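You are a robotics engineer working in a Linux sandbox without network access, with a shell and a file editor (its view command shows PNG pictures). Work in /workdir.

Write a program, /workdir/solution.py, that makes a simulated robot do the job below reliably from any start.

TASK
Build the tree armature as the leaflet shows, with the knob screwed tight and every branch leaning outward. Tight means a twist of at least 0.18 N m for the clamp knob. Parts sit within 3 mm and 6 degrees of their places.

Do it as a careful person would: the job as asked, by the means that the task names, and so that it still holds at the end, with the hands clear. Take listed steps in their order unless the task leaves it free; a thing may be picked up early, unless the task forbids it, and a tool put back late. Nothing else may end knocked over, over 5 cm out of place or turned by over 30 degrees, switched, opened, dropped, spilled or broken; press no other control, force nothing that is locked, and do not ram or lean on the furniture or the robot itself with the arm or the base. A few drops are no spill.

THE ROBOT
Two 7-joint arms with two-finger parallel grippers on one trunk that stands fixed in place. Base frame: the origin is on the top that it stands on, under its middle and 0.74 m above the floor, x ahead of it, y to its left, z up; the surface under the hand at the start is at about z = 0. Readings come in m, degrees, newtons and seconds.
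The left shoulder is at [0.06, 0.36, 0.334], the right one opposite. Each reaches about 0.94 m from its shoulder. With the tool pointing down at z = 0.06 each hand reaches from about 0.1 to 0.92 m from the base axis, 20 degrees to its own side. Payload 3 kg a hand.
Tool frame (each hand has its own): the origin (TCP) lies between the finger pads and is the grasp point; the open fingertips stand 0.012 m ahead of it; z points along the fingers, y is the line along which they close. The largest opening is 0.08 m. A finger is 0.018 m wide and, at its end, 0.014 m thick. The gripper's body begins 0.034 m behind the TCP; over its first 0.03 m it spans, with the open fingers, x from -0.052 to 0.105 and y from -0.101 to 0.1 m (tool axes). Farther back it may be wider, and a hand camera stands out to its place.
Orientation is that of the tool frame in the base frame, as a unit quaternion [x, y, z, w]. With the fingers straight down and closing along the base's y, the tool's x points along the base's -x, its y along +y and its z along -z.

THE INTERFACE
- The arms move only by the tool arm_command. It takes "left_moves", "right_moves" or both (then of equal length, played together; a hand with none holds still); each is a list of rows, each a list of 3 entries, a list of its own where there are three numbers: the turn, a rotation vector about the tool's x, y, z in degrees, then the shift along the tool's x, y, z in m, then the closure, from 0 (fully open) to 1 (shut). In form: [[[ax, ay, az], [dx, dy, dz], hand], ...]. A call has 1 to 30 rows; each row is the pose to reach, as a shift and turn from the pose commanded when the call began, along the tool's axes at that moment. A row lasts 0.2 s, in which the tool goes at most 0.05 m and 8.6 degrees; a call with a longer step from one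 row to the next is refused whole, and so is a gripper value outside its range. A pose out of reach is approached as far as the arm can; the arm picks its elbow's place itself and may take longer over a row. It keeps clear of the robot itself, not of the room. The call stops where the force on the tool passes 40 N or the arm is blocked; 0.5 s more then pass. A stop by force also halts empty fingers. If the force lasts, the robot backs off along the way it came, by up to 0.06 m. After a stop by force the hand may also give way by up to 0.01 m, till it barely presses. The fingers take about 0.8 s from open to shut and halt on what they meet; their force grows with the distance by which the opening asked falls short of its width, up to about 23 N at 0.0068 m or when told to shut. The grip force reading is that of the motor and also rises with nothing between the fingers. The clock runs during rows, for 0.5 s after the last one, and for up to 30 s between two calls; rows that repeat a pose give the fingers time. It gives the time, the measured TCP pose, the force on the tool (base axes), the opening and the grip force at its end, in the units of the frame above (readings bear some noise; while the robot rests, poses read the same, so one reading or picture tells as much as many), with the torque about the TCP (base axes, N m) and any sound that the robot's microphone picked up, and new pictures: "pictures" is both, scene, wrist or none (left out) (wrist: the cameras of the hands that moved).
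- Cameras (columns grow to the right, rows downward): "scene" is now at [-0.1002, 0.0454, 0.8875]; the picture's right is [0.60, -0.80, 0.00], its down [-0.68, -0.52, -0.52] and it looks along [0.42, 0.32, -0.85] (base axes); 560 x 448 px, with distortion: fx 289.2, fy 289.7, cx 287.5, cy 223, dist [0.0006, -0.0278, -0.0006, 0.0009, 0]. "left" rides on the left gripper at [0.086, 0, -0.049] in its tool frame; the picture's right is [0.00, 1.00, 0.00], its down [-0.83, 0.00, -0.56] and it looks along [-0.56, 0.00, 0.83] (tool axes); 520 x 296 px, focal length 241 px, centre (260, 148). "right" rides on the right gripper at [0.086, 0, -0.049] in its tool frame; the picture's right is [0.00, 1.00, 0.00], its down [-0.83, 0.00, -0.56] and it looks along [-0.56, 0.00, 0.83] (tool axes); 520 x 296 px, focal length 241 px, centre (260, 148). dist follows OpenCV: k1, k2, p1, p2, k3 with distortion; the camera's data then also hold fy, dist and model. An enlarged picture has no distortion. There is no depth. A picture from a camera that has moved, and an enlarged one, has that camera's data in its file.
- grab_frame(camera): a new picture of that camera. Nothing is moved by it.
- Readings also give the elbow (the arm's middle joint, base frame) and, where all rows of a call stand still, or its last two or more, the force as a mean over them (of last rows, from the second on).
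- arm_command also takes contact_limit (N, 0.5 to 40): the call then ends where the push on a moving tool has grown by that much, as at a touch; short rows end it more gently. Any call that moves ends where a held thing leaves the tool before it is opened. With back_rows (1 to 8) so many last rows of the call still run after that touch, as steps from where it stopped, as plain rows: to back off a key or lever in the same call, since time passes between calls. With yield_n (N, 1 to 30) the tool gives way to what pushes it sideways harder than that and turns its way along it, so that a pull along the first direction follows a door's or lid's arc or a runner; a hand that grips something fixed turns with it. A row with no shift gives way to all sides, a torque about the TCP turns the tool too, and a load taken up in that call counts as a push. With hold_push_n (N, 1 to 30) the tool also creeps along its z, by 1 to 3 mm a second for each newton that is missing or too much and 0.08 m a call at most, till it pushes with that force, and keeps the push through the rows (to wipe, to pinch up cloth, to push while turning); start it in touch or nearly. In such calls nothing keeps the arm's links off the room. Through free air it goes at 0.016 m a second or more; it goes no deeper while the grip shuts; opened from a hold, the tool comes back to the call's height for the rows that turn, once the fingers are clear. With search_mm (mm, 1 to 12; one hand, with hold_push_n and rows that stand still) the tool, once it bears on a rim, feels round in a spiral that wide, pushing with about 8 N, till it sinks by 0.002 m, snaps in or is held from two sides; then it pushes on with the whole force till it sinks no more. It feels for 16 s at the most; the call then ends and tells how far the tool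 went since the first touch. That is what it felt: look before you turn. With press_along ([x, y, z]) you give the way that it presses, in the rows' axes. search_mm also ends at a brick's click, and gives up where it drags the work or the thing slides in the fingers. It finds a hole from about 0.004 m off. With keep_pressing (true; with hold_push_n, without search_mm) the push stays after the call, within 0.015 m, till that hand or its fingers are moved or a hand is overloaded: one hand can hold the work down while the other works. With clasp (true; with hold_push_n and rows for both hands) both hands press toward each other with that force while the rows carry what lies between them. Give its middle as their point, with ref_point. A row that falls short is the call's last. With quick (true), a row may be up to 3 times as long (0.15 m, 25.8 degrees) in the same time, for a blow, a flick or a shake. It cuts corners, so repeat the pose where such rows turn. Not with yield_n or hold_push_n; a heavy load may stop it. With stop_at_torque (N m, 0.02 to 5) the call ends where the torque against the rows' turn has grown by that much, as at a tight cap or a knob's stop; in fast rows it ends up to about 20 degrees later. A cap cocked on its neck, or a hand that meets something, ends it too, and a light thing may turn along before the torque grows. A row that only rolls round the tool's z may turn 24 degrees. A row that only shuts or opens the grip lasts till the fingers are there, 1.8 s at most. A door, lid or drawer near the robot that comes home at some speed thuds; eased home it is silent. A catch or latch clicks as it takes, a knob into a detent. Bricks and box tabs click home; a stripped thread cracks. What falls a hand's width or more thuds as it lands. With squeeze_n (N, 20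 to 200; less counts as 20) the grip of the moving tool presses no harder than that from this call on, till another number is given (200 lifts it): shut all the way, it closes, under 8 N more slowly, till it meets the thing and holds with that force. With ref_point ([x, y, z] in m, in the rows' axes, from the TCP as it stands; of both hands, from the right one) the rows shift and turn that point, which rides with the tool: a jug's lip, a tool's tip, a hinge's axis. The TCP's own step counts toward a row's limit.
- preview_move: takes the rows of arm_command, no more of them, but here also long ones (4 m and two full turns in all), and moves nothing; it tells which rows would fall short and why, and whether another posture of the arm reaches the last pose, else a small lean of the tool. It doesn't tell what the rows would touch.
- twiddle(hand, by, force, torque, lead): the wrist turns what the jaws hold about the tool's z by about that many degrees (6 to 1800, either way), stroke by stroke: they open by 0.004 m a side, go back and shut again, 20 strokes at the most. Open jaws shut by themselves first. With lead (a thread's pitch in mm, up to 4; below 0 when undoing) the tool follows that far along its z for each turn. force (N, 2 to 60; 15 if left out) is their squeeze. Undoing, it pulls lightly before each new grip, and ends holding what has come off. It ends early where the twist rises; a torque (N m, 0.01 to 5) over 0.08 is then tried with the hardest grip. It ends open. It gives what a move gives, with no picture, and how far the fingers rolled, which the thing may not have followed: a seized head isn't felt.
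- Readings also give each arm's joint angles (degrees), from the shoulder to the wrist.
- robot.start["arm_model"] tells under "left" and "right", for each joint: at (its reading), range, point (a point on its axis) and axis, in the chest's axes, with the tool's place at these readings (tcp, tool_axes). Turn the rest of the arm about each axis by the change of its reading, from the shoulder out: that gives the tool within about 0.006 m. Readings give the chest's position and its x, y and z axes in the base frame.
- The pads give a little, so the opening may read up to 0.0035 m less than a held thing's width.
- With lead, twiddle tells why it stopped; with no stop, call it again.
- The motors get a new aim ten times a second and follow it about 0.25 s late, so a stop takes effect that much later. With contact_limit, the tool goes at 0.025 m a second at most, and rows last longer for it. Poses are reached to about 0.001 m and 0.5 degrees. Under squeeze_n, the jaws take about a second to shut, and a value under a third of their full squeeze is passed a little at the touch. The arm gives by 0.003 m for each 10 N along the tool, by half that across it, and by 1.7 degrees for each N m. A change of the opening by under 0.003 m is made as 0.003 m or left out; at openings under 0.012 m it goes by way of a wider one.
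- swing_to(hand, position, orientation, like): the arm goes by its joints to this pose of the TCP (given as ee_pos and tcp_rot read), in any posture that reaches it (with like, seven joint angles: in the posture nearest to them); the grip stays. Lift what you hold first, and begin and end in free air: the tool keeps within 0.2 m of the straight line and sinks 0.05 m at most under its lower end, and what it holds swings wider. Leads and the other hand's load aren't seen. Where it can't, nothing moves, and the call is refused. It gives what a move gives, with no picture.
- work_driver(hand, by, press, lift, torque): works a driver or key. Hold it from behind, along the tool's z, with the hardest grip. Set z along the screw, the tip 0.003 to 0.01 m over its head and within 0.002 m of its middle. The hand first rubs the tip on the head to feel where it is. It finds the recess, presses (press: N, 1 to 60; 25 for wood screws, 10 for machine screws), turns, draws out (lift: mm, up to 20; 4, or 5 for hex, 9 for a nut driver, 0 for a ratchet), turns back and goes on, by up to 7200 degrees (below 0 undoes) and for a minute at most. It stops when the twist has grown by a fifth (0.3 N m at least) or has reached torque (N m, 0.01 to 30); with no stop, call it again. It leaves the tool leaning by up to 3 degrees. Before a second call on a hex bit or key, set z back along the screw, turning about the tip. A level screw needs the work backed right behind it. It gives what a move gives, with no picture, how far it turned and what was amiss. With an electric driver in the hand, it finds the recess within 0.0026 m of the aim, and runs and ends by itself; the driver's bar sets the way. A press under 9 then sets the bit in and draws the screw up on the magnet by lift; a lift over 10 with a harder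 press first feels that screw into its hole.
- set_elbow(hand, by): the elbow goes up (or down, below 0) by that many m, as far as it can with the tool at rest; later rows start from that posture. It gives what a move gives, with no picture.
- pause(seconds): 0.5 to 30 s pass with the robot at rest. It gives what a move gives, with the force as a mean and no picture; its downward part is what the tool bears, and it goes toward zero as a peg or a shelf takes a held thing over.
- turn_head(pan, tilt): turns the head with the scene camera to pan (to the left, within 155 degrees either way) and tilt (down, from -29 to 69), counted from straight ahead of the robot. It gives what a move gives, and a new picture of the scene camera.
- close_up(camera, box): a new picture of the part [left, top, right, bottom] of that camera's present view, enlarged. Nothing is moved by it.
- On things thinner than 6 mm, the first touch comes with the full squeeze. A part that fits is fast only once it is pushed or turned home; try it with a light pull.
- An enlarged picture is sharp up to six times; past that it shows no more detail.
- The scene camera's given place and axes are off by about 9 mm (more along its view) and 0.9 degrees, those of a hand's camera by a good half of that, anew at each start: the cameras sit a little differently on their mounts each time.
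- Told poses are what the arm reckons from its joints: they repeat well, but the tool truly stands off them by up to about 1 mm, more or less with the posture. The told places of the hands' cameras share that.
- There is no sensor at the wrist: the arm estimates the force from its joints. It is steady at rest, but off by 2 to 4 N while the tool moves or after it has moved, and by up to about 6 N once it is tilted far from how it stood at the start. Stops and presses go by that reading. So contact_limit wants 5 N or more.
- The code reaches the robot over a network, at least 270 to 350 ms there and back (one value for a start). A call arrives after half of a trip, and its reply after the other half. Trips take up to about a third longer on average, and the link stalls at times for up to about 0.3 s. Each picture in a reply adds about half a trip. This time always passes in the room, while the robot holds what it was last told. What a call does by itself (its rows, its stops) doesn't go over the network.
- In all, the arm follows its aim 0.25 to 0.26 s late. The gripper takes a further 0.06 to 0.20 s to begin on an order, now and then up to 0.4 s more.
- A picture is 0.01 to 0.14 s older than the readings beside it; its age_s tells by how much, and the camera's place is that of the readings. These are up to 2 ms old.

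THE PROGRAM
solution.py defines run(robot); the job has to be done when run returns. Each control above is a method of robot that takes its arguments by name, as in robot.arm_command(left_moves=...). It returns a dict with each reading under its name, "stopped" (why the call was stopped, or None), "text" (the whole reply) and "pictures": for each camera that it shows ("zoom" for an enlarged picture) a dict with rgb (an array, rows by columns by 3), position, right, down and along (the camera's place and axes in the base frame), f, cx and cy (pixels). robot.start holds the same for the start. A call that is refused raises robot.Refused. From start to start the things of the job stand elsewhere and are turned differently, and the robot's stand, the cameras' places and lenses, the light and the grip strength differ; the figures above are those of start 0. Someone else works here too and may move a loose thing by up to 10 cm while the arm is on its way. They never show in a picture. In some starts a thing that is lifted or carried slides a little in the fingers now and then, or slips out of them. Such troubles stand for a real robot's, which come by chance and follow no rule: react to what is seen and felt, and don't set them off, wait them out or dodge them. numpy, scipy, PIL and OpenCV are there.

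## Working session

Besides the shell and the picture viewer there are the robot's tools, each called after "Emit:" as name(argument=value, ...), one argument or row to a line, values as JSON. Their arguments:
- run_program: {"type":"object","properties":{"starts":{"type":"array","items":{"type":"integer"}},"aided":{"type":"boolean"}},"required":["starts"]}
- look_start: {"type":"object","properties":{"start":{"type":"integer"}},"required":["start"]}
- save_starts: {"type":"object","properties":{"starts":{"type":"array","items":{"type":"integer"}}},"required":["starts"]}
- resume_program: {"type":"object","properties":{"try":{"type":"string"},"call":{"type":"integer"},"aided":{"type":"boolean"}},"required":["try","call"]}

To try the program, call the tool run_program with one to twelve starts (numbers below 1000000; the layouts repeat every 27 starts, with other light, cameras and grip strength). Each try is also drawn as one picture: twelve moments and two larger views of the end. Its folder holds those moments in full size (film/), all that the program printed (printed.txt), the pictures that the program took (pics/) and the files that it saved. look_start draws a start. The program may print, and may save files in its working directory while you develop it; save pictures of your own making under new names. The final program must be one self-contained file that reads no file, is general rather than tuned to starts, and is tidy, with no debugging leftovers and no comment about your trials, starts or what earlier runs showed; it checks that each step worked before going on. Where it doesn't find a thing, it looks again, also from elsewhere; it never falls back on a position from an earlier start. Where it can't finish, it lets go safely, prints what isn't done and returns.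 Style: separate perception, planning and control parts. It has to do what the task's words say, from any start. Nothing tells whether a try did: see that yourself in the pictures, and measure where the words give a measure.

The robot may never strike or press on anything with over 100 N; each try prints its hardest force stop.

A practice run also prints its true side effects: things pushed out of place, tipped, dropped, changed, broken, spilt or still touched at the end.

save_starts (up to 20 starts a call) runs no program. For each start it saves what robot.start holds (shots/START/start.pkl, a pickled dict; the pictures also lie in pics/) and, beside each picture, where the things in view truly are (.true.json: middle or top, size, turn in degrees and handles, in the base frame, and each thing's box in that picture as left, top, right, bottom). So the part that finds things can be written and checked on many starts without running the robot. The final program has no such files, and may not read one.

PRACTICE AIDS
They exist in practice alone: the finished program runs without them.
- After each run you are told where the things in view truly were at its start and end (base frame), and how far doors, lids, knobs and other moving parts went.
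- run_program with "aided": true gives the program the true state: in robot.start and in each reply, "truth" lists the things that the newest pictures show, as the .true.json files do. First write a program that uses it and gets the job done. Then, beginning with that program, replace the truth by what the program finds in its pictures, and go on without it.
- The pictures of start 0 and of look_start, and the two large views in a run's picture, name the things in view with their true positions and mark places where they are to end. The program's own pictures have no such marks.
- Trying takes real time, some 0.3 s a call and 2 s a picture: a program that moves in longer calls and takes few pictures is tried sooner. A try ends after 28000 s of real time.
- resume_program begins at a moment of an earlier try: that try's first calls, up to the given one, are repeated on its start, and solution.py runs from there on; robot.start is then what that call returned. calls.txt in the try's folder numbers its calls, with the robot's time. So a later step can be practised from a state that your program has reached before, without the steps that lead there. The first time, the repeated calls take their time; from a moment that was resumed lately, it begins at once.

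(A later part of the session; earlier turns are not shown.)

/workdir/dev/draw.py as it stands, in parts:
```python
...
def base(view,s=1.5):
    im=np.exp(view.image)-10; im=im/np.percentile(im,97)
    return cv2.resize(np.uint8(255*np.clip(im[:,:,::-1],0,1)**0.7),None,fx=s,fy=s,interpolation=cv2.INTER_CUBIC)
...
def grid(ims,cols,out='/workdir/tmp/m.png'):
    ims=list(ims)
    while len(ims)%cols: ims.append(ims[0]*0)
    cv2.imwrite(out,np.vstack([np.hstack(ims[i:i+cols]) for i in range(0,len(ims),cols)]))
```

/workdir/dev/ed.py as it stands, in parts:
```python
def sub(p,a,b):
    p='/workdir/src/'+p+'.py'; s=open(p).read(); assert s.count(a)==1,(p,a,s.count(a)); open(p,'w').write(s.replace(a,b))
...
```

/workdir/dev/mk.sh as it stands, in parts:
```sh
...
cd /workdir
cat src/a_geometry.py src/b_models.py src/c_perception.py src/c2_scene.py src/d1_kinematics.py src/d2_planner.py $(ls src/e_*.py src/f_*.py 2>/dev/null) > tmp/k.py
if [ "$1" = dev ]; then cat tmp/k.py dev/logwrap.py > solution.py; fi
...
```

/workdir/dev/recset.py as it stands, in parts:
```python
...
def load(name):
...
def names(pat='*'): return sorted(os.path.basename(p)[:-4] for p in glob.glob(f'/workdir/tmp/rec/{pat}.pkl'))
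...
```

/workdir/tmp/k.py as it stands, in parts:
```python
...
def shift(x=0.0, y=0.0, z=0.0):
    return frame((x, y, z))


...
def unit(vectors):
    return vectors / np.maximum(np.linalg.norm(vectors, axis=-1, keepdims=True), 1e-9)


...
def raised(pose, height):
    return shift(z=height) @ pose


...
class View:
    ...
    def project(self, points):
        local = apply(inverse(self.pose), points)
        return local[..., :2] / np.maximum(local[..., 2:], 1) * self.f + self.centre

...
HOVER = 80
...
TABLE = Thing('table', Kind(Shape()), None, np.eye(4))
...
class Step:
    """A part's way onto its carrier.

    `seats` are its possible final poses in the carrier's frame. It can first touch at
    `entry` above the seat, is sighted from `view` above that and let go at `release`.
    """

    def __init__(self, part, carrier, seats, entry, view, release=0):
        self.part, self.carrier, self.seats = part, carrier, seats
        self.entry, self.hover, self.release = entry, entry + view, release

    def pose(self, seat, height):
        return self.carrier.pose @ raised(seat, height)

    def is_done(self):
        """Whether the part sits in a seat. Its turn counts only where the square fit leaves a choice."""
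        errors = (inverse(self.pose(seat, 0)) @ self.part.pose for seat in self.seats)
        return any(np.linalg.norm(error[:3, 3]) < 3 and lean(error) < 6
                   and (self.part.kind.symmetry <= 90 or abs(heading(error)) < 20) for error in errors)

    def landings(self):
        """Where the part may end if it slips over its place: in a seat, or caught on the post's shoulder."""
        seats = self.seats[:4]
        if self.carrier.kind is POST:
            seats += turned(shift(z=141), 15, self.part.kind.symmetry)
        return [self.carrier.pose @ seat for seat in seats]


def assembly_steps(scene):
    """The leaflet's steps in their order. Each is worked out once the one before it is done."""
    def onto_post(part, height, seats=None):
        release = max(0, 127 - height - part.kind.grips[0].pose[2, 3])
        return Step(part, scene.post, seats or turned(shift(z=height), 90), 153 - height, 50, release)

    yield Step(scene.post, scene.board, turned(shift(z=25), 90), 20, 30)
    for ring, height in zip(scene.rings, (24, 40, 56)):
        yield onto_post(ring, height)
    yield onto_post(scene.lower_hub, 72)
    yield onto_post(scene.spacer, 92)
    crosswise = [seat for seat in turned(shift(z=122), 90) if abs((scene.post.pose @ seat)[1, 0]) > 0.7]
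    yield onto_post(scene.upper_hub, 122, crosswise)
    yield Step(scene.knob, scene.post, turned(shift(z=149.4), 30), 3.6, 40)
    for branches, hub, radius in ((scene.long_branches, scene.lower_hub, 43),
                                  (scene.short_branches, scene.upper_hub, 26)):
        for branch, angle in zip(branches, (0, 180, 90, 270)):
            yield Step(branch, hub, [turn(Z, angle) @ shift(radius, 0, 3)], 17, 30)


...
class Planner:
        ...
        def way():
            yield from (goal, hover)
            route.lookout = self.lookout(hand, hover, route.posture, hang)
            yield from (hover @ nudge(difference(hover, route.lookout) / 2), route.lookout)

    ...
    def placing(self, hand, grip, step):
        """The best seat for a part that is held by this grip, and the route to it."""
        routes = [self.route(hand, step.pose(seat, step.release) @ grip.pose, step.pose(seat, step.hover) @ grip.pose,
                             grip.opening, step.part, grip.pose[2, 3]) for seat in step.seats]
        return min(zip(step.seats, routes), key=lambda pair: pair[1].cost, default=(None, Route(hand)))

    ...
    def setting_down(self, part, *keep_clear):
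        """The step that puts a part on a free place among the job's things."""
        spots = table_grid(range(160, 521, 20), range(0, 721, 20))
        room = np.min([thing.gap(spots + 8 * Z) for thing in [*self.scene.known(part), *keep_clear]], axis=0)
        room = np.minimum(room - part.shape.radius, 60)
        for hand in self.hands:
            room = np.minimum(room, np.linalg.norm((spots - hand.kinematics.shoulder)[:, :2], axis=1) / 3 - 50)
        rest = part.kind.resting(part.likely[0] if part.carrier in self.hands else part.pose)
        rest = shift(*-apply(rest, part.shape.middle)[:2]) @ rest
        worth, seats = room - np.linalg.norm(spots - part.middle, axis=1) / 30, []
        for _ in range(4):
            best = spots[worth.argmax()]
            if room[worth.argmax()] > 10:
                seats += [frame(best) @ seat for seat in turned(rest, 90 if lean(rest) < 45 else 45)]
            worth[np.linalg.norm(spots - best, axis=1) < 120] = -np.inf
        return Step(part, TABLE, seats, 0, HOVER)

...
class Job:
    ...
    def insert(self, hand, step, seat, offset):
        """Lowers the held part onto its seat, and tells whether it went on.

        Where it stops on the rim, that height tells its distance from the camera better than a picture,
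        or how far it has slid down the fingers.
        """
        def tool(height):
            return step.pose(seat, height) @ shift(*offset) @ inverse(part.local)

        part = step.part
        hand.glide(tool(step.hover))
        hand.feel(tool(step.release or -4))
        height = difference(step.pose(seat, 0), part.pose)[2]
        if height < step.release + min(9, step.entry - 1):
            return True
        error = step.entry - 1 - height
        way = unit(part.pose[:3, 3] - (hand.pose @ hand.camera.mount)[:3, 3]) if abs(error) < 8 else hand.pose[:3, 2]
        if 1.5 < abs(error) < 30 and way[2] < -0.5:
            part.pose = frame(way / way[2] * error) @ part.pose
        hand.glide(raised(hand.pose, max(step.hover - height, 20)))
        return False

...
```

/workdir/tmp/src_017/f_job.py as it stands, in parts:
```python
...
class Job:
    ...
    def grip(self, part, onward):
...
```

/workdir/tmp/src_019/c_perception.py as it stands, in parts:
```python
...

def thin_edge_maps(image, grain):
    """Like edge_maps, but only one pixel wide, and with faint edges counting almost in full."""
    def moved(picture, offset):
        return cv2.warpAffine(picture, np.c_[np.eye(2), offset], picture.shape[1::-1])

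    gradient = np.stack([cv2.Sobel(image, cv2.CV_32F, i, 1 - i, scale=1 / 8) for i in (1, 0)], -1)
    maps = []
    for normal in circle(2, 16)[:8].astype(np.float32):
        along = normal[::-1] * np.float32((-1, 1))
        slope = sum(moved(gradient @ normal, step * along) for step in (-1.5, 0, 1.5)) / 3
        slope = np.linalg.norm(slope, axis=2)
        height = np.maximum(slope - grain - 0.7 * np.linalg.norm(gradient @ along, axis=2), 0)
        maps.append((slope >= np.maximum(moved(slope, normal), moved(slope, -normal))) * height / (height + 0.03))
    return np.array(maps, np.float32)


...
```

View /workdir/tmp/m.png

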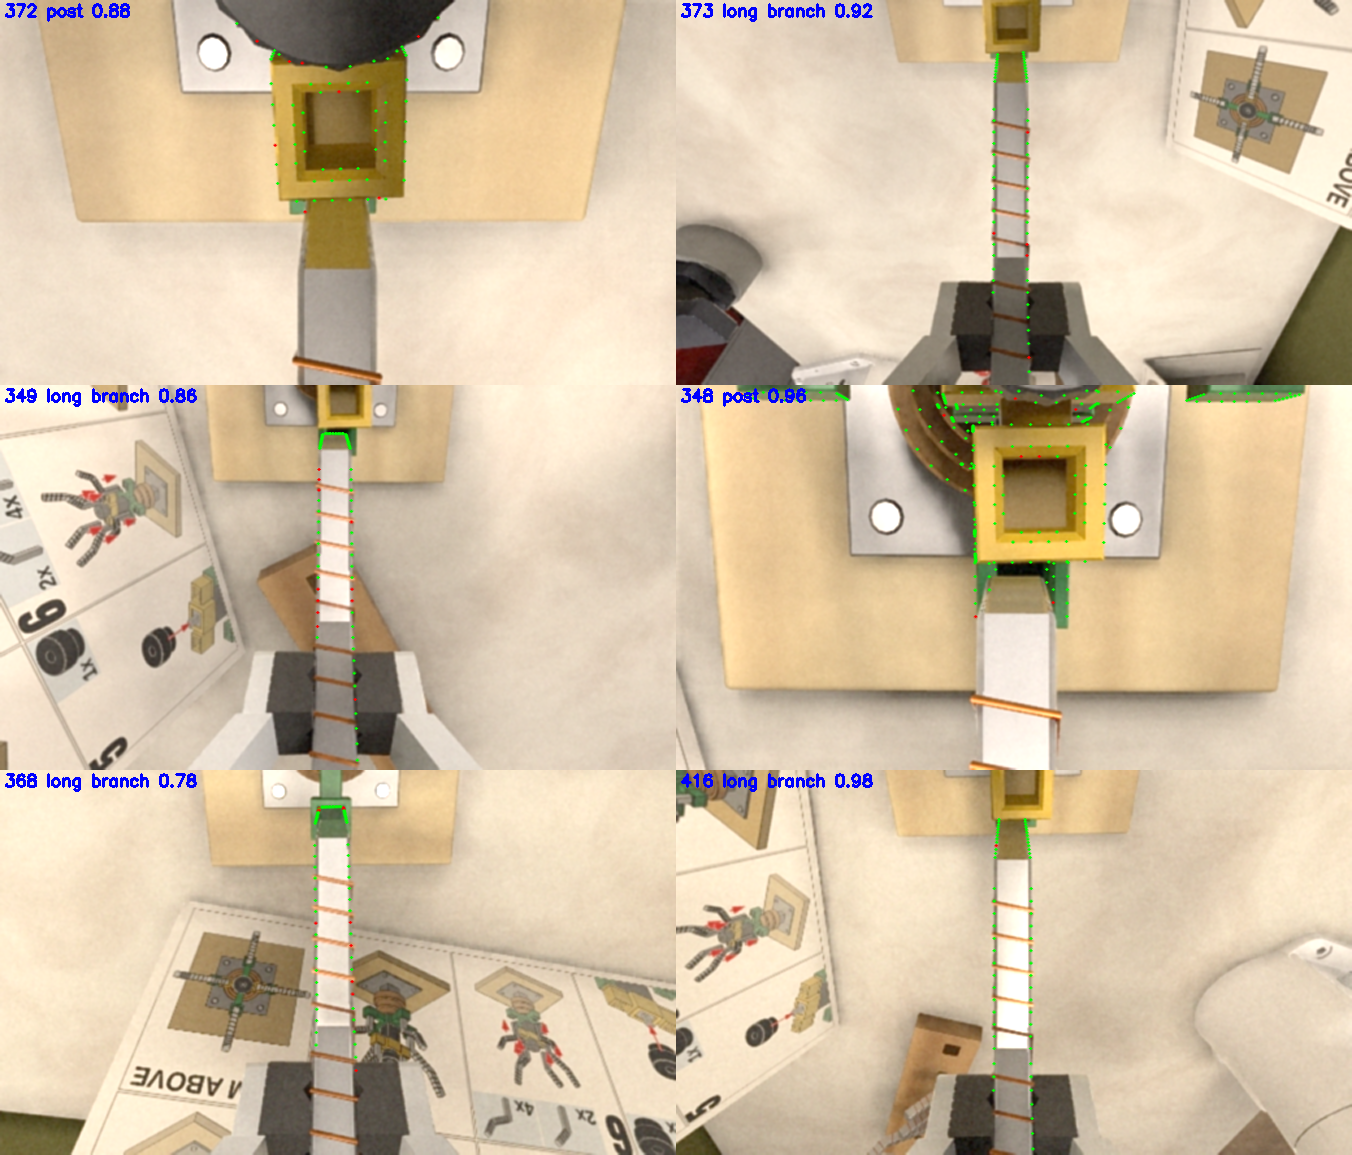

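```bash
cd /workdir/runs; for r in 01[0-9]_* 02*; do n=$(grep -c "slipped" $r/trace.txt 2>/dev/null); i=$(grep -c "INJECTED" $r/trace.txt 2>/dev/null); if [ "$n" -gt "$i" ]; then echo "== $r slips $n inj $i: $(tail -3 $r/printed.txt | grep -E 'built|Not done' | cut -c1-60)"; grep -E "INJECTED|slipped" $r/trace.txt | cut -c1-110; fi; done 2>/dev/null; ls | cut -c1-3 | uniq -c | tr '\n' ' '
```

```text
== 017_start1 slips 1 inj 0: 
125 238s TROUBLE check_hold a part has slipped out of the right hand
== 017_start7 slips 3 inj 0: 
242 434s TROUBLE check_hold a part has slipped out of the right hand
257 457s TROUBLE check_hold a part has slipped out of the right hand
277 489s TROUBLE check_hold a part has slipped out of the left hand
== 018_start1 slips 1 inj 0: Not done: fit the two-way hub, fit the spacer, fit the knob,
197 370s TROUBLE order the spacer has slipped out of the left hand
== 018_start36 slips 3 inj 1: Not done: fit the two-way hub, fit the spacer, fit the knob,
181 328s TROUBLE order the four-way hub has slipped out of the left hand
213 386s INJECTED DROP ('four-way hub', 'hover') [413.3 253.8 237.4]
216 392s TROUBLE order the four-way hub has slipped out of the right hand
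277 513s TROUBLE order the spacer has slipped out of the right hand
== 018_start4 slips 2 inj 0: The armature is built.
255 452s TROUBLE order the two-way hub has slipped out of the left hand
433 940s TROUBLE order the long branch has slipped out of the left hand
== 018_start7 slips 1 inj 0: Not done: fit the post, fit the large ring, fit the medium r
137 266s TROUBLE order the post has slipped out of the left hand
== 019_start1 slips 5 inj 3: Not done: fit the long branch, fit the long branch, fit the 
75 143s INJECTED DROP ('post', 'lift') [448.7 415.3 159.4]
78 148s TROUBLE order the post has slipped out of the left hand
103 206s TROUBLE order the post has slipped out of the left hand
250 501s INJECTED DROP ('spacer', 'lift') [240.2 425.3  95.3]
253 506s TROUBLE order the spacer has slipped out of the left hand
413 1006s INJECTED DROP ('long branch', 'hover') [480.5 240.1 198. ]
416 1013s TROUBLE order the long branch has slipped out of the left hand
726 2102s TROUBLE order the long branch has slipped out of the left hand
== 019_start36 slips 1 inj 0: Not done: fit the short branch
986 1549s TROUBLE order the short branch has slipped out of the left hand
== 019_start4 slips 4 inj 3: Not done: fit the short branch
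95 185s INJECTED DROP ('post', 'arrive') [373.8 115.  381.2]
98 190s TROUBLE order the post has slipped out of the left hand
161 308s INJECTED DROP ('medium ring', 'hover') [375.7 116.9 235.3]
164 314s TROUBLE order the medium ring has slipped out of the left hand
244 471s TROUBLE order the four-way hub has slipped out of the left hand
496 1094s INJECTED DROP ('short branch', 'hover') [369.  153.  234.6]
499 1100s TROUBLE order the short branch has slipped out of the left hand
== 020_start57 slips 1 inj 0: Not done: fit the long branch
326 772s TROUBLE order the long branch has slipped out of the left hand
== 020_start60 slips 1 inj 0: The armature is built.
359 829s TROUBLE order the long branch has slipped out of the left hand
== 020_start62 slips 1 inj 0: The armature is built.
340 756s TROUBLE order the long branch has slipped out of the left hand
      1 002       1 003       1 004       1 005       1 006       1 007       1 008       1 009       1 010       8 011      10 012       4 013       6 014       1 015       1 016       8 017      12 018      12 019      12 020 
```

```bash
cd /workdir/runs; awk '$1>=320 && $1<=820' 020_start57/trace.txt | grep -v "glide err" | cut -c1-210 | head -90
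```

```text
321 761s   fit  holder 0.84/520 [ 0.3 -0.5 -0.3  0.1 -0.1  0.2] at [394.9 573.5  -0.3] 
322 761s   fit  long branch 0.96/92 [-0.2 -0.  -0.2 -0.1  0.2 -0.2] at [381.  654.8   4.5] 
324 769s   feel err [-0.1 -0.1 -0.  -0.3 -0.2  0.2] at [434.6 657.7  87.7] F [-2.5  0.8  0.7] w 18.5 
324 769s REACH long branch left tilt 3 yaw -177 cost 2.8 [-31.   16.2  -6.8 139.8   0.   26.5 -34.6]
325 770s   grip at [434.8 657.8  88. ] F [0.1 2.  1.1] w 9.6 26.0
326 772s STOPPED arm_command stopped in row 5 (left hand): the held thing left the tool; the commanded pose is now the measured one
326 772s TROUBLE order the long branch has slipped out of the left hand
333 781s FIND [] missing ['long branch']
338 789s FIND [] missing ['long branch']
343 799s RECOVER long branch 3 False ['0.69/185 [684. 688.  77.]', '0.67/167 [703. 670.  54.]', '0.64/215 [420. 682. -13.]', '0.59/327 [412. 619.  56.]'] 12s
343 799s FIND [] missing ['long branch']
348 822s RECOVER long branch 4 False ['0.79/334 [415. 617.  55.]', '0.67/133 [776. 716. -20.]', '0.66/179 [422. 657.   6.]', '0.65/414 [414. 618.  57.]'] 13s
348 822s FIND [] missing ['long branch']
350 840s   elbow [ -24.8  -18.7  -12.3  144.4  -14.2   40.7 -149.7]
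354 845s RECOVER long branch 5 False ['0.80/419 [415. 618.  55.]', '0.72/276 [749. 646.   2.]', '0.66/183 [422. 651.   8.]', '0.66/300 [763. 672. -10.]'] 14s
354 845s FIND [] missing ['long branch']
359 866s RECOVER long branch 6 False ['0.82/322 [415. 620.  55.]', '0.65/181 [421. 666.   3.]', '0.65/264 [423. 663.   6.]', '0.63/163 [421. 655.   2.]'] 16s
359 866s FIND [] missing ['long branch']
368 894s RECOVER long branch 7 False ['0.82/322 [415. 620.  55.]', '0.65/181 [421. 666.   3.]', '0.65/264 [423. 663.   6.]', '0.63/163 [421. 655.   2.]'] 20s
368 894s FIND [] missing ['long branch']
373 922s RECOVER long branch 8 False ['0.82/322 [415. 620.  55.]', '0.70/176 [394. 133. 109.]', '0.68/409 [755. 756.  -5.]', '0.65/181 [421. 666.   3.]'] 18s
373 922s FIND [] missing ['long branch']
378 950s RECOVER long branch 9 False ['0.82/322 [415. 620.  55.]', '0.65/181 [421. 666.   3.]', '0.65/264 [423. 663.   6.]', '0.65/412 [751. 760.  -1.]'] 18s
378 950s FIND [] missing ['long branch']
387 981s RECOVER long branch 10 False ['0.82/322 [415. 620.  55.]', '0.65/181 [421. 666.   3.]', '0.65/264 [423. 663.   6.]', '0.63/163 [421. 655.   2.]'] 18s
387 981s FIND [] missing ['long branch']
392 1006s RECOVER long branch 11 False ['0.81/382 [414. 620.  54.]', '0.75/260 [422. 666.   6.]', '0.74/564 [745. 759.   4.]', '0.74/576 [745. 759.   4.]'] 23s
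392 1006s FIND [] missing ['long branch']
397 1036s RECOVER long branch 12 False ['0.81/382 [414. 620.  54.]', '0.75/260 [422. 666.   6.]', '0.70/531 [748. 731.   1.]', '0.65/181 [421. 666.   3.]'] 25s
397 1036s FIND [] missing ['long branch']
402 1072s RECOVER long branch 13 False ['0.70/531 [748. 731.   1.]', '0.69/171 [421. 655.  -1.]', '0.69/281 [422. 657.  11.]', '0.65/181 [421. 666.   3.]'] 23s
402 1072s FIND [] missing ['long branch']
407 1102s RECOVER long branch 14 False ['0.70/531 [748. 731.   1.]', '0.69/171 [421. 655.  -1.]', '0.69/281 [422. 657.  11.]', '0.65/181 [421. 666.   3.]'] 24s
407 1102s FIND [] missing ['long branch']
412 1133s RECOVER long branch 15 False ['0.70/531 [748. 731.   1.]', '0.69/171 [421. 655.  -1.]', '0.69/281 [422. 657.  11.]', '0.65/181 [421. 666.   3.]'] 30s
412 1133s FIND [] missing ['long branch']
417 1173s RECOVER long branch 16 False ['0.74/107 [396. 138.  62.]', '0.70/531 [748. 731.   1.]', '0.69/171 [421. 655.  -1.]', '0.69/281 [422. 657.  11.]'] 20s
417 1173s FIND [] missing ['long branch']
422 1202s RECOVER long branch 17 False ['0.70/531 [748. 731.   1.]', '0.69/281 [422. 657.  11.]', '0.65/181 [421. 666.   3.]', '0.64/576 [743. 748.   5.]'] 22s
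422 1202s FIND [] missing ['long branch']
431 1239s RECOVER long branch 18 False ['0.70/531 [748. 731.   1.]', '0.69/281 [422. 657.  11.]', '0.65/181 [421. 666.   3.]', '0.64/576 [743. 748.   5.]'] 32s
431 1239s FIND [] missing ['long branch']
436 1278s RECOVER long branch 19 False ['0.70/531 [748. 731.   1.]', '0.69/281 [422. 657.  11.]', '0.65/181 [421. 666.   3.]', '0.64/576 [743. 748.   5.]'] 29s
436 1278s FIND [] missing ['long branch']
441 1312s RECOVER long branch 20 False ['0.70/531 [748. 731.   1.]', '0.69/281 [422. 657.  11.]', '0.65/181 [421. 666.   3.]', '0.64/576 [743. 748.   5.]'] 41s
441 1312s FIND [] missing ['long branch']
441 1312s RECOVER long branch 20 False ['0.70/531 [748. 731.   1.]', '0.69/281 [422. 657.  11.]', '0.65/181 [421. 666.   3.]', '0.64/576 [743. 748.   5.]'] 27s
441 1312s FIND [] missing ['long branch']
441 1312s TROUBLE search not found: long branch
450 1353s FIND [] missing ['long branch']
455 1361s FIND [] missing ['long branch']
460 1371s RECOVER long branch 3 False ['0.78/335 [415. 619.  56.]', '0.69/176 [698. 680.  60.]', '0.64/127 [742. 689.   4.]', '0.61/183 [722. 653.  31.]'] 11s
460 1371s FIND [] missing ['long branch']
465 1394s RECOVER long branch 4 False ['0.84/441 [415. 619.  55.]', '0.78/454 [415. 619.  55.]', '0.77/464 [415. 619.  55.]', '0.67/263 [421. 669.   6.]'] 16s
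465 1394s FIND [] missing ['long branch']
467 1415s   elbow [ -25.   -18.7  -12.2  144.4  -14.1   40.5 -150. ]
471 1419s RECOVER long branch 5 False ['0.82/390 [415. 618.  56.]', '0.73/338 [369. 652.  18.]', '0.72/351 [368. 652.  19.]', '0.70/269 [422. 661.   8.]'] 18s
471 1419s FIND [] missing ['long branch']
476 1445s RECOVER long branch 6 False ['0.83/63 [421. 655.  -5.]', '0.78/399 [416. 618.  56.]', '0.69/432 [760. 734.  -9.]', '0.64/310 [422. 661.   9.]'] 17s
476 1445s FIND [] missing ['long branch']
485 1474s RECOVER long branch 7 False ['0.83/63 [421. 655.  -5.]', '0.78/399 [416. 618.  56.]', '0.69/432 [760. 734.  -9.]', '0.68/132 [421. 658.   9.]'] 16s
485 1474s FIND [] missing ['long branch']
490 1497s RECOVER long branch 8 False ['0.83/63 [421. 655.  -5.]', '0.78/399 [416. 618.  56.]', '0.69/432 [760. 734.  -9.]', '0.68/132 [421. 658.   9.]'] 25s
490 1497s FIND [] missing ['long branch']
495 1531s RECOVER long branch 9 False ['0.83/63 [421. 655.  -5.]', '0.78/399 [416. 618.  56.]', '0.69/432 [760. 734.  -9.]', '0.68/132 [421. 658.   9.]'] 24s
495 1531s FIND [] missing ['long branch']
504 1570s RECOVER long branch 10 False ['0.83/63 [421. 655.  -5.]', '0.78/399 [416. 618.  56.]', '0.69/432 [760. 734.  -9.]', '0.68/132 [421. 658.   9.]'] 19s
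504 1570s FIND [] missing ['long branch']
509 1596s RECOVER long branch 11 False ['0.79/171 [421. 666.  -3.]', '0.66/316 [350. 672.   8.]', '0.66/203 [393. 147.  73.]', '0.64/310 [422. 661.   9.]'] 27s
509 1596s FIND [] missing ['long branch']
514 1630s RECOVER long branch 12 False ['0.79/171 [421. 666.  -3.]', '0.67/250 [422. 660.   7.]', '0.66/203 [393. 147.  73.]', '0.65/576 [738. 734.  10.]'] 25s
514 1630s FIND [] missing ['long branch']
519 1667s RECOVER long branch 13 False ['0.71/311 [413. 623.  55.]', '0.66/203 [393. 147.  73.]', '0.65/576 [738. 734.  10.]', '0.64/344 [421. 668.  21.]'] 28s
519 1667s FIND [] missing ['long branch']
524 1701s RECOVER long branch 14 False ['0.71/311 [413. 623.  55.]', '0.67/250 [422. 660.   7.]', '0.66/605 [731. 696.  18.]', '0.66/203 [393. 147.  73.]'] 20s
524 1701s FIND [] missing ['long branch']
529 1729s RECOVER long branch 15 False ['0.71/311 [413. 623.  55.]', '0.67/250 [422. 660.   7.]', '0.66/605 [731. 696.  18.]', '0.66/203 [393. 147.  73.]'] 21s
529 1729s FIND [] missing ['long branch']
534 1760s RECOVER long branch 16 False ['0.71/311 [413. 623.  55.]', '0.67/250 [422. 660.   7.]', '0.66/605 [731. 696.  18.]', '0.65/576 [738. 734.  10.]'] 28s
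534 1760s FIND [] missing ['long branch']
539 1797s RECOVER long branch 17 False ['0.71/311 [413. 623.  55.]', '0.66/145 [420. 664.   3.]', '0.66/605 [731. 696.  18.]', '0.65/576 [738. 734.  10.]'] 34s
539 1797s FIND [] missing ['long branch']
548 1842s RECOVER long branch 18 False ['0.71/311 [413. 623.  55.]', '0.66/145 [420. 664.   3.]', '0.66/605 [731. 696.  18.]', '0.65/576 [738. 734.  10.]'] 29s
548 1842s FIND [] missing ['long branch']
553 1880s RECOVER long branch 19 False ['0.71/311 [413. 623.  55.]', '0.66/145 [420. 664.   3.]', '0.66/605 [731. 696.  18.]', '0.65/576 [738. 734.  10.]'] 33s
553 1880s FIND [] missing ['long branch']
558 1916s RECOVER long branch 20 False ['0.71/311 [413. 623.  55.]', '0.66/145 [420. 664.   3.]', '0.66/605 [731. 696.  18.]', '0.65/576 [738. 734.  10.]'] 35s
558 1916s FIND [] missing ['long branch']
558 1916s RECOVER long branch 20 [730.7 696.3  17.8] lean 116 ['0.71/311 [413. 623.  55.]', '0.66/145 [420. 664.   3.]', '0.66/605 [731. 696.  18.]', '0.65/576 [738. 734.  10.]'] 33s
558 1916s FIND [] missing []
```

```bash
cd /workdir/runs; for r in 017_start1 017_start7 018_start1 018_start36 018_start4 018_start7 019_start1 019_start36 019_start4 020_start57 020_start60 020_start62; do echo "== $r"; grep -B5 "slipped" $r/trace.txt | grep -E "slipped|STOPPED|grip at|INJECTED" | cut -c1-130; done; grep -h "grip at" 020_start57/trace.txt | awk '{print $NF, $(NF-1)}' | tr '\n' ';'
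```

```text
== 017_start1
120 227s   grip at [103.6 129.2  19.8] F [ 0.7  0.4 -0.1] w 56.7 41.7
125 238s STOPPED arm_command stopped in row 5 (right hand): the held thing left the tool; the commanded pose is now the measured o
125 238s TROUBLE check_hold a part has slipped out of the right hand
== 017_start7
239 427s   grip at [414.5 -61.6  17.5] F [1.5 0.3 3. ] w 25.5 27.0
242 434s STOPPED swing_to stopped (right hand): the held thing left the tool; the commanded pose is now the measured one
242 434s TROUBLE check_hold a part has slipped out of the right hand
256 455s   grip at [431.8  43.3  17.2] F [2. 0. 1.] w 25.5 27.6
257 457s STOPPED arm_command stopped in row 5 (right hand): the held thing left the tool; the commanded pose is now the measured o
257 457s TROUBLE check_hold a part has slipped out of the right hand
275 486s   grip at [425.6  38.9  17.3] F [-1.1  1.4 -0.3] w 25.5 27.0
277 489s STOPPED arm_command stopped in row 4 (left hand): the held thing left the tool; the commanded pose is now the measured on
277 489s TROUBLE check_hold a part has slipped out of the left hand
== 018_start1
196 368s   grip at [240.7 425.4  27.2] F [ 3.3  1.5 -3.2] w 24.0 42.3
197 370s STOPPED arm_command stopped in row 5 (left hand): the held thing left the tool; the commanded pose is now the measured on
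197 370s TROUBLE order the spacer has slipped out of the left hand
== 018_start36
180 326s   grip at [386.9  91.3  18. ] F [0.3 1.1 1.6] w 36.1 40.8
181 328s STOPPED arm_command stopped in row 5 (left hand): the held thing left the tool; the commanded pose is now the measured on
181 328s TROUBLE order the four-way hub has slipped out of the left hand
206 377s   grip at [381.9  91.   18. ] F [ 0.7 -2.  -0.4] w 36.1 40.4
213 386s INJECTED DROP ('four-way hub', 'hover') [413.3 253.8 237.4]
216 392s TROUBLE order the four-way hub has slipped out of the right hand
276 511s   grip at [336.8 396.   25.4] F [-2.  -0.7 -0.2] w 24.0 40.9
277 513s STOPPED arm_command stopped in row 4 (right hand): the held thing left the tool; the commanded pose is now the measured o
277 513s TROUBLE order the spacer has slipped out of the right hand
== 018_start4
253 449s   grip at [492.  -48.2  18. ] F [-0.3  0.3  0.5] w 25.3 38.6
255 452s STOPPED arm_command stopped in row 4 (left hand): the held thing left the tool; the commanded pose is now the measured on
255 452s TROUBLE order the two-way hub has slipped out of the left hand
432 939s   grip at [436.2 610.   54.5] F [-0.6  0.4  0.7] w 9.5 38.8
433 940s STOPPED arm_command stopped in row 4 (left hand): the held thing left the tool; the commanded pose is now the measured on
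433 940s TROUBLE order the long branch has slipped out of the left hand
== 018_start7
127 251s   grip at [457.4 387.  128.7] F [-1.2  1.3  1.6] w 16.0 26.7
137 266s STOPPED arm_command stopped in row 3 (left hand): the held thing left the tool; the commanded pose is now the measured on
137 266s TROUBLE order the post has slipped out of the left hand
== 019_start1
74 141s   grip at [448.5 417.1 128.6] F [1.3 0.9 1.4] w 15.9 41.7
75 143s INJECTED DROP ('post', 'lift') [448.7 415.3 159.4]
78 148s TROUBLE order the post has slipped out of the left hand
102 205s   grip at [448. 416. 130.] F [ 2.   2.  -0.8] w 15.9 42.2
103 206s STOPPED arm_command stopped in row 4 (left hand): the held thing left the tool; the commanded pose is now the measured on
103 206s TROUBLE order the post has slipped out of the left hand
249 499s   grip at [240.6 426.1  26.8] F [ 2.5  1.4 -2.8] w 24.0 42.1
250 501s INJECTED DROP ('spacer', 'lift') [240.2 425.3  95.3]
253 506s TROUBLE order the spacer has slipped out of the left hand
406 996s   grip at [392.4 645.8  53.6] F [0.2 0.9 2.1] w 9.5 42.9
413 1006s INJECTED DROP ('long branch', 'hover') [480.5 240.1 198. ]
416 1013s TROUBLE order the long branch has slipped out of the left hand
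725 2100s   grip at [402.8 609.5  53.6] F [1.7 0.8 0.8] w 9.5 42.6
726 2102s STOPPED arm_command stopped in row 4 (left hand): the held thing left the tool; the commanded pose is now the measured o
726 2102s TROUBLE order the long branch has slipped out of the left hand
== 019_start36
985 1548s   grip at [418.3 475.7  59.9] F [-1.3  0.  -0.7] w 8.8 41.6
986 1549s STOPPED arm_command stopped in row 4 (left hand): the held thing left the tool; the commanded pose is now the measured o
986 1549s TROUBLE order the short branch has slipped out of the left hand
== 019_start4
92 178s   grip at [393.6 455.2 130.8] F [-0.7  1.8  0.7] w 16.0 38.9
95 185s INJECTED DROP ('post', 'arrive') [373.8 115.  381.2]
98 190s TROUBLE order the post has slipped out of the left hand
154 300s   grip at [212.8 -55.4  17.2] F [ 0.2 -0.1  0.4] w 46.2 38.9
161 308s INJECTED DROP ('medium ring', 'hover') [375.7 116.9 235.3]
164 314s TROUBLE order the medium ring has slipped out of the left hand
242 467s   grip at [278.4 619.3  19.5] F [ 1.  -0.8  1. ] w 36.0 39.1
244 471s STOPPED arm_command stopped in row 5 (left hand): the held thing left the tool; the commanded pose is now the measured on
244 471s TROUBLE order the four-way hub has slipped out of the left hand
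496 1094s INJECTED DROP ('short branch', 'hover') [369.  153.  234.6]
499 1100s TROUBLE order the short branch has slipped out of the left hand
== 020_start57
325 770s   grip at [434.8 657.8  88. ] F [0.1 2.  1.1] w 9.6 26.0
326 772s STOPPED arm_command stopped in row 5 (left hand): the held thing left the tool; the commanded pose is now the measured on
326 772s TROUBLE order the long branch has slipped out of the left hand
== 020_start60
358 828s   grip at [487.6 624.7  90.5] F [0.7 0.2 2.2] w 9.5 20.9
359 829s STOPPED arm_command stopped in row 4 (left hand): the held thing left the tool; the commanded pose is now the measured on
359 829s TROUBLE order the long branch has slipped out of the left hand
== 020_start62
339 755s   grip at [442.2 553.   91.8] F [-0.2  0.7  0.2] w 9.5 35.8
340 756s STOPPED arm_command stopped in row 4 (left hand): the held thing left the tool; the commanded pose is now the measured on
340 756s TROUBLE order the long branch has slipped out of the left hand
26.0 36.0;25.8 25.9;25.8 16.1;26.2 56.4;26.1 46.6;25.7 37.0;26.0 36.0;25.7 23.5;26.1 25.2;25.9 28.8;25.7 9.6;26.0 9.6;25.3 9.6;26.3 9.1;26.4 9.6;26.0 9.6;
```

```bash
cd /workdir/runs; awk '$1>=355 && $1<=386' 020_start60/trace.txt | grep -v "glide err" | cut -c1-210;  awk '$1>=336 && $1<=372' 020_start62/trace.txt | grep -v "glide err" | cut -c1-210; cat ../dev/recset.py ../dev/t_rec.py
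```

```text
355 818s   fit  long branch 1.00/72 [ 0.   0.1  0.1  0.2 -0.3  0.1] at [437.6 642.3   4.7] 
357 826s   feel err [ 0.1 -0.2 -0.2 -0.1  0.  -0.1] at [487.6 624.8  90.4] F [0.8 0.3 2.2] w 17.5 
357 826s REACH long branch left tilt 12 yaw 161 cost 1.2 [-32.9  17.3   2.3 140.   30.9  16.6 -78.6]
358 828s   grip at [487.6 624.7  90.5] F [0.7 0.2 2.2] w 9.5 20.9
359 829s STOPPED arm_command stopped in row 4 (left hand): the held thing left the tool; the commanded pose is now the measured one
359 829s TROUBLE order the long branch has slipped out of the left hand
366 838s FIND [] missing ['long branch']
371 845s FIND [] missing ['long branch']
376 855s RECOVER long branch 3 [466.4 632.2  53.9] lean 3 ['0.92/370 [466. 632.  54.]', '0.92/370 [466. 632.  54.]', '0.91/362 [467. 633.  54.]', '0.91/362 [467. 633.  54.]'] 12s
376 855s FIND [] missing []
382 877s   fit  long branch 0.99/74 [ 0.6 -0.6 -0.1 -0.1 -0.6  0.4] at [438.8 642.8   3.7] 
382 877s   verified long branch True [467.1 632.3  54.5] lean 3
384 887s   feel err [-0.1 -0.3  0.3  0.2  0.1  0.1] at [487.6 624.5  89.7] F [-0.5 -0.8 -0.1] w 17.8 
384 887s REACH long branch left tilt 13 yaw 162 cost 1.6 [-27.9  17.5  -1.4 140.5  37.1  14.6 -82.1]
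385 888s   grip at [487.5 624.5  89.8] F [-0.9 -0.5 -0.1] w 9.5 21.0
336 746s   fit  long branch 0.96/78 [-0.1  0.   0.1 -0.1 -0.7 -0.2] at [391.4 563.6   5.4] 
338 753s   feel err [ 0.4  0.5 -0.5  0.2 -0.1  0.1] at [442.2 553.   91.7] F [0.  1.3 0.2] w 17.5 
338 753s REACH long branch left tilt 13 yaw 167 cost 1.4 [-20.6   9.6  -1.2 152.8  47.4  10.3 -80.6]
339 755s   grip at [442.2 553.   91.8] F [-0.2  0.7  0.2] w 9.5 35.8
340 756s STOPPED arm_command stopped in row 4 (left hand): the held thing left the tool; the commanded pose is now the measured one
340 756s TROUBLE order the long branch has slipped out of the left hand
347 764s FIND [] missing ['long branch']
352 772s FIND [] missing ['long branch']
357 782s RECOVER long branch 3 [421.4 557.7  54.9] lean 3 ['0.91/362 [421. 558.  55.]', '0.91/362 [421. 558.  55.]', '0.91/362 [421. 557.  55.]', '0.91/362 [421. 557.  55.]'] 13s
357 782s FIND [] missing []
363 805s   fit  long branch 0.97/116 [ 0.2 -0.   0.2  0.1 -0.3 -0.3] at [390.9 562.6   5.5] 
363 805s   verified long branch True [421.3 556.8  55.7] lean 3
365 814s   feel err [ 0.3 -0.   0.2  0.  -0.4 -0.1] at [443.  552.7  90.6] F [-3.2  0.7  0.8] w 17.8 
365 814s REACH long branch left tilt 12 yaw 167 cost 1.1 [-16.5   9.8  -5.8 152.1  47.5  12.7 -80.8]
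366 816s   grip at [442.8 552.8  90.7] F [-3.7  1.   0.6] w 9.5 35.9
from fits import *
import pickle
def build(runs):
    for run in runs:
        name=os.path.basename(run); C,F=read(name); groups={}
        for f in F:
            if f['n']==-1: groups[f['views'][0][0],f['thing']]=f
        for (n0,ti),f in groups.items():
            nm=NAMES[ti]; pics={v[0]:C[v[0]][2]['pictures']['zoom'] for v in f['views']}
            close=[g for g in F if g['n']>f['recover'] and g['thing']==ti and not g['held']][:1]
            if close and close[0]['n']<f['recover']+16: g=close[0]; f['close']=(g['n'],g['mount'],g['white'],g['tool'],g['opening']); pics[g['n']]=C[g['n']][2]['pictures']['zoom']
            T=[t for v in f['views'] for t in C[v[0]][2].get('truth') or [] if all(w in t['name'] for w in nm.split())]
            T=list({str(t):t for t in T}.values())
            pickle.dump((f,pics,T),open(f'/workdir/tmp/rec/{name}_{n0}.pkl','wb'))
def load(name):
    f,pics,T=pickle.load(open(f'/workdir/tmp/rec/{name}.pkl','rb'))
    mk=lambda v:view_of({v[0]:(0,0,{'pictures':{'zoom':pics[v[0]]}})},dict(n=v[0],mount=v[1],white=v[2],tool=v[3],opening=v[4]))
    sc=Scene()
    for t,p in zip(sc.things,f['poses']): t.carrier=None; t.local=p
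    part=sc.things[f['thing']]; part.likely,part.missed_at=f['likely'],f['missed']
    key=lambda x:1000*np.array(x.get('centre',x.get('middle')))
    same=[t for t in sc.known() if t.kind is part.kind]
    T=[t for t in T if all(np.linalg.norm(key(t)-o.middle)>12 for o in same)]
    return sc,part,[mk(v) for v in f['views']],'close' in f and mk(f['close']),(key(T[-1]) if T else np.zeros(3)),T[-1] if T else {}
def names(pat='*'): return sorted(os.path.basename(p)[:-4] for p in glob.glob(f'/workdir/tmp/rec/{pat}.pkl'))
if __name__=='__main__':
    os.makedirs('/workdir/tmp/rec',exist_ok=True); build(sorted(glob.glob('/workdir/runs/'+sys.argv[1]+'_*')))
    for n in names(sys.argv[1]+'*'):
        sc,part,V,close,c,T=load(n); print(n,part.name,len(V),bool(close),c,T.get('tilt'),T.get('foot_top_z'),'from',part.missed_at[0][:3,3].round())
from recset import *
ff=Scene.weigh; got=[]
def ff1(*a): m=ff(*a); got.append(m); return m
Scene.weigh=ff1; ims=[]
for n in [n for a in sys.argv[1:] for n in names(a)]:
    sc,part,V,close,c,T=load(n); V=V[:int(os.environ.get('NV',3))]; t0=time.time(); got.clear(); sc.recover(V,part,-9); found=part.pose
    R=[(w,np.linalg.norm(apply(p,part.shape.middle)-c),p) for w,p in got]
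    b=[r for r in R if r[2] is found][0]; good=max([r[0] for r in R if r[1]<6],default=0); bad=max([r[0] for r in R if r[1]>15],default=0)
    out='%s %-12s %d: %.2f err %.0f | good %.2f bad %.2f'%(n[4:],part.name,len(V),*b[:2],good,bad)
    if close: ok=sc.verify(close,part); z=part.corners[:,2]; out+=' | close %d err %.0f dz %.0f %.0f'%(ok,np.linalg.norm(part.middle-c),z.min()-1000*T['foot_top_z'][0],z.max()-1000*T['foot_top_z'][1])
    print(out,'%.0fs'%(time.time()-t0),'' if b[1]<5 else '<<<',flush=True)
    if os.environ.get('DRAW'):
        for v in V[:3]:
            im=draw.base(v,2.5); draw.dots(im,k,v,part.shape,found,sc.known(part),2.5); u=(v.project(c)*2.5).astype(int); ims.append(cv2.getRectSubPix(im,(440,340),(int(u[0]),int(u[1]))))
if ims: draw.grid(ims,3)
```

```bash
cd /workdir/dev; python recset.py 020; python - <<'E'
from recset import *
for n in names('020_start57*')[:1]:
    sc,part,V,close,c,T=load(n); print(T); ims=[]
    for v in V[:6]:
        im=draw.base(v,2.5); u=(v.project(c)*2.5).astype(int); ims.append(cv2.getRectSubPix(im,(440,400),(int(u[0]),int(u[1]))))
    draw.grid(ims,3)
E
```

```text
020_start57_333 long branch 20 False [328. 646.  33.] 151 [-0.028, 0.094] from [381. 654.  84.]
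020_start57_450 long branch 20 False [328. 646.  33.] 151 [-0.028, 0.094] from [381. 654.  84.]
020_start57_567 long branch 20 False [328. 646.  33.] 151 [-0.028, 0.094] from [381. 654.  84.]
020_start57_684 long branch 11 False [328. 646.  33.] 151 [-0.028, 0.094] from [381. 654.  84.]
020_start57_748 long branch 11 False [328. 646.  33.] 151 [-0.028, 0.094] from [381. 654.  84.]
020_start57_908 long branch 20 False [327. 646.  33.] 151 [-0.028, 0.094] from [381. 654.  84.]
020_start58_237 spacer 3 True [440. 328.  15.] 0 [0.0, 0.03] from [370. 389.  -1.]
020_start60_275 knob 3 True [317. 628.  10.] 0 [0.0, 0.02] from [298. 543.  -0.]
020_start60_366 long branch 3 True [467. 632.  55.] 3 [0.002, 0.108] from [438. 642.  84.]
020_start62_347 long branch 3 True [422. 557.  55.] 3 [0.002, 0.108] from [391. 563.  84.]
020_start64_57 four-way hub 3 True [334.  68.  10.] 0 [0.0, 0.02] from [396.  94.  -1.]
020_start66_59 small ring 3 False [329. 125.   8.] 0 [0.0, 0.016] from [272. 203.   1.]
{'name': 'long branch', 'centre': [0.328, 0.646, 0.033], 'size': [0.067, 0.01, 0.102], 'yaw': -171.0, 'tilt': 151, 'foot_top_z': [-0.028, 0.094]}
```

View /workdir/tmp/m.png

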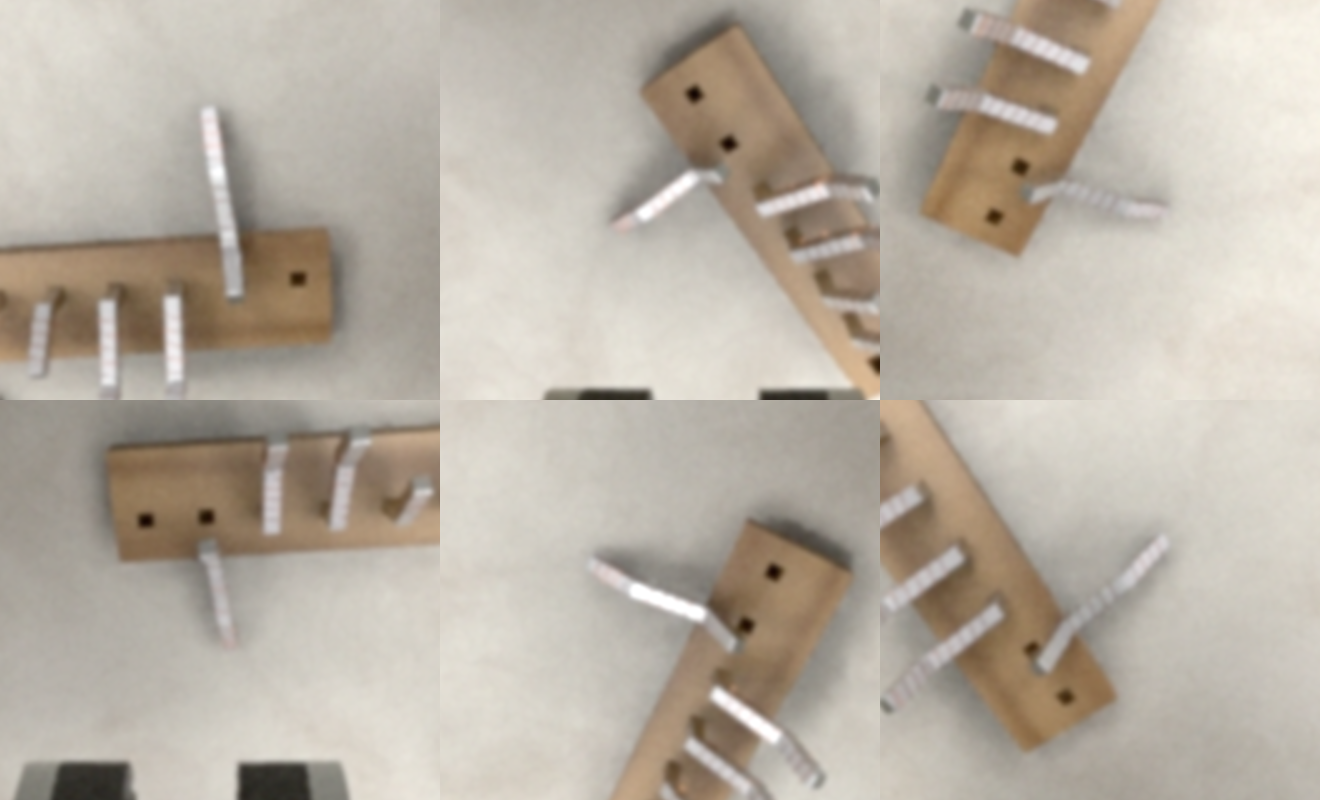

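```bash
cd /workdir; cp -r src tmp/src_020; cd dev; cat ed.py; cat > /tmp/e1.py <<'E'
from ed import *
sub('d2_planner','''    `entry` above the seat, is sighted from `view` above that and let go at `release`.
    """

    def __init__(self, part, carrier, seats, entry, view, release=0):
        self.part, self.carrier, self.seats = part, carrier, seats
        self.entry, self.hover, self.release = entry, entry + view, release

    def pose(self, seat, height):
        return self.carrier.pose @ raised(seat, height)
''','''    `entry` above the seat, is sighted from `view` above that and let go at `release`.
    A camera that would look across the post takes its sight from `aside` farther out.
    """

    def __init__(self, part, carrier, seats, entry, view, release=0, aside=0):
        self.part, self.carrier, self.seats = part, carrier, seats
        self.entry, self.hover, self.release, self.aside = entry, entry + view, release, aside

    def pose(self, seat, height):
        return self.carrier.pose @ raised(seat, height)

    def sighting(self, seat, grip):
        return self.pose(seat, self.hover) @ shift(x=self.aside * max(-grip.pose[0, 0], 0)) @ grip.pose
''')
sub('d2_planner','''shift(radius, 0, 3)], 17, 30)''','''shift(radius, 0, 3)], 17, 30, aside=radius - 10)''')
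sub('d2_planner','''step.pose(seat, step.release) @ grip.pose, step.pose(seat, step.hover) @ grip.pose,''','''step.pose(seat, step.release) @ grip.pose, step.sighting(seat, grip),''')
sub('d2_planner','''        return Step(part, TABLE, seats, 0, HOVER)''','''        return Step(part, TABLE, seats, 0, HOVER, release=8)''')
sub('f_job','''        way = unit(part.pose[:3, 3] - (hand.pose @ hand.camera.mount)[:3, 3]) if abs(error) < 8 else hand.pose[:3, 2]
        if 1.5 < abs(error) < 30 and way[2] < -0.5:''','''        way = unit(part.pose[:3, 3] - (hand.pose @ hand.camera.mount)[:3, 3]) if error > -8 else hand.pose[:3, 2]
        if -30 < error < 8 and abs(error) > 1.5 and way[2] < -0.5:''')
sub('c_perception','''def thin_edge_maps(image, grain):
    """Like edge_maps, but only one pixel wide, and with faint edges counting almost in full."""
    def moved(picture, offset):
        return cv2.warpAffine(picture, np.c_[np.eye(2), offset], picture.shape[1::-1])

    gradient''','''def moved(picture, offset):
    return cv2.warpAffine(picture, np.c_[np.eye(2), offset], picture.shape[1::-1])


def thin_edge_maps(image, grain):
    """Like edge_maps, but only one pixel wide, and with faint edges counting almost in full."""
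    gradient''')
E
python /tmp/e1.py; grep -n "moved" ../src/c_perception.py; ls ../tmp/rec
```

```text
def sub(p,a,b):
    p='/workdir/src/'+p+'.py'; s=open(p).read(); assert s.count(a)==1,(p,a,s.count(a)); open(p,'w').write(s.replace(a,b))
def between(p,a,z,b):
    p='/workdir/src/'+p+'.py'; s=open(p).read(); assert s.count(a)==1,(p,a,s.count(a)); i=s.index(a); j=s.index(z,i+1) if z else len(s); open(p,'w').write(s[:i]+b+s[j:])
26:    def moved(picture, offset):
33:        slope = sum(moved(gradient @ normal, step * along) for step in (-1.5, 0, 1.5)) / 3
36:        maps.append((slope >= np.maximum(moved(slope, normal), moved(slope, -normal))) * height / (height + 0.03))
198:    moved = (pixels + (steps @ motion.reshape(-1, 6).T).reshape(len(steps), -1, 2)).round().astype(int)
199:    moved = np.clip(moved, 0, view.size - 1)
203:    scores = maps[edge_channel(normals), moved[..., 1], moved[..., 0]].mean(1) * (1 - 0.015 * (grid ** 2).sum(1))
220:        moved = pivot @ nudge(total)
222:            shown = {view: visible_samples(view, shape, moved @ local, others) for view in views}
230:        equations = [edge_equations(view, moved @ local, samples, frame(moved[:3, 3], pivot[:3, :3]),
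018_start0_144.pkl
018_start0_344.pkl
018_start1_204.pkl
018_start2_138.pkl
018_start2_395.pkl
018_start2_63.pkl
018_start36_188.pkl
018_start36_223.pkl
018_start36_288.pkl
018_start38_248.pkl
018_start38_274.pkl
018_start38_366.pkl
018_start39_133.pkl
018_start39_63.pkl
018_start3_225.pkl
018_start4_262.pkl
018_start4_310.pkl
018_start4_441.pkl
018_start5_131.pkl
018_start7_144.pkl
018_start7_63.pkl
018_start8_134.pkl
019_start0_310.pkl
019_start0_550.pkl
019_start1_1018.pkl
019_start1_1033.pkl
019_start1_1048.pkl
019_start1_1063.pkl
019_start1_108.pkl
019_start1_1083.pkl
019_start1_1108.pkl
019_start1_1128.pkl
019_start1_1172.pkl
019_start1_1200.pkl
019_start1_1239.pkl
019_start1_1259.pkl
019_start1_1279.pkl
019_start1_1327.pkl
019_start1_1365.pkl
019_start1_1413.pkl
019_start1_1462.pkl
019_start1_1484.pkl
019_start1_1499.pkl
019_start1_1521.pkl
019_start1_1536.pkl
019_start1_1551.pkl
019_start1_1573.pkl
019_start1_1594.pkl
019_start1_1633.pkl
019_start1_1656.pkl
019_start1_1758.pkl
019_start1_1844.pkl
019_start1_1907.pkl
019_start1_1922.pkl
019_start1_1937.pkl
019_start1_1952.pkl
019_start1_1967.pkl
019_start1_1987.pkl
019_start1_2007.pkl
019_start1_2037.pkl
019_start1_260.pkl
019_start1_282.pkl
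019_start1_423.pkl
019_start1_471.pkl
019_start1_540.pkl
019_start1_560.pkl
019_start1_585.pkl
019_start1_660.pkl
019_start1_680.pkl
019_start1_700.pkl
019_start1_733.pkl
019_start1_771.pkl
019_start1_83.pkl
019_start1_837.pkl
019_start1_912.pkl
019_start1_951.pkl
019_start2_231.pkl
019_start36_1037.pkl
019_start36_1052.pkl
019_start36_1067.pkl
019_start36_1087.pkl
019_start36_1107.pkl
019_start36_993.pkl
019_start38_277.pkl
019_start38_422.pkl
019_start39_113.pkl
019_start39_358.pkl
019_start3_133.pkl
019_start3_356.pkl
019_start4_104.pkl
019_start4_169.pkl
019_start4_251.pkl
019_start4_506.pkl
019_start5_160.pkl
019_start5_396.pkl
019_start5_89.pkl
019_start6_230.pkl
019_start6_285.pkl
019_start6_382.pkl
019_start6_397.pkl
019_start6_412.pkl
019_start6_432.pkl
019_start6_452.pkl
019_start6_477.pkl
019_start6_497.pkl
019_start6_667.pkl
019_start6_755.pkl
019_start6_780.pkl
019_start6_892.pkl
019_start6_917.pkl
019_start6_947.pkl
019_start7_106.pkl
019_start7_199.pkl
019_start7_472.pkl
020_start57_333.pkl
020_start57_450.pkl
020_start57_567.pkl
020_start57_684.pkl
020_start57_748.pkl
020_start57_908.pkl
020_start58_237.pkl
020_start60_275.pkl
020_start60_366.pkl
020_start62_347.pkl
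020_start64_57.pkl
020_start66_59.pklTraceback (most recent call last):
  File "/tmp/e1.py", line 1, in <module>
    from ed import *
ModuleNotFoundError: No module named 'ed'
```

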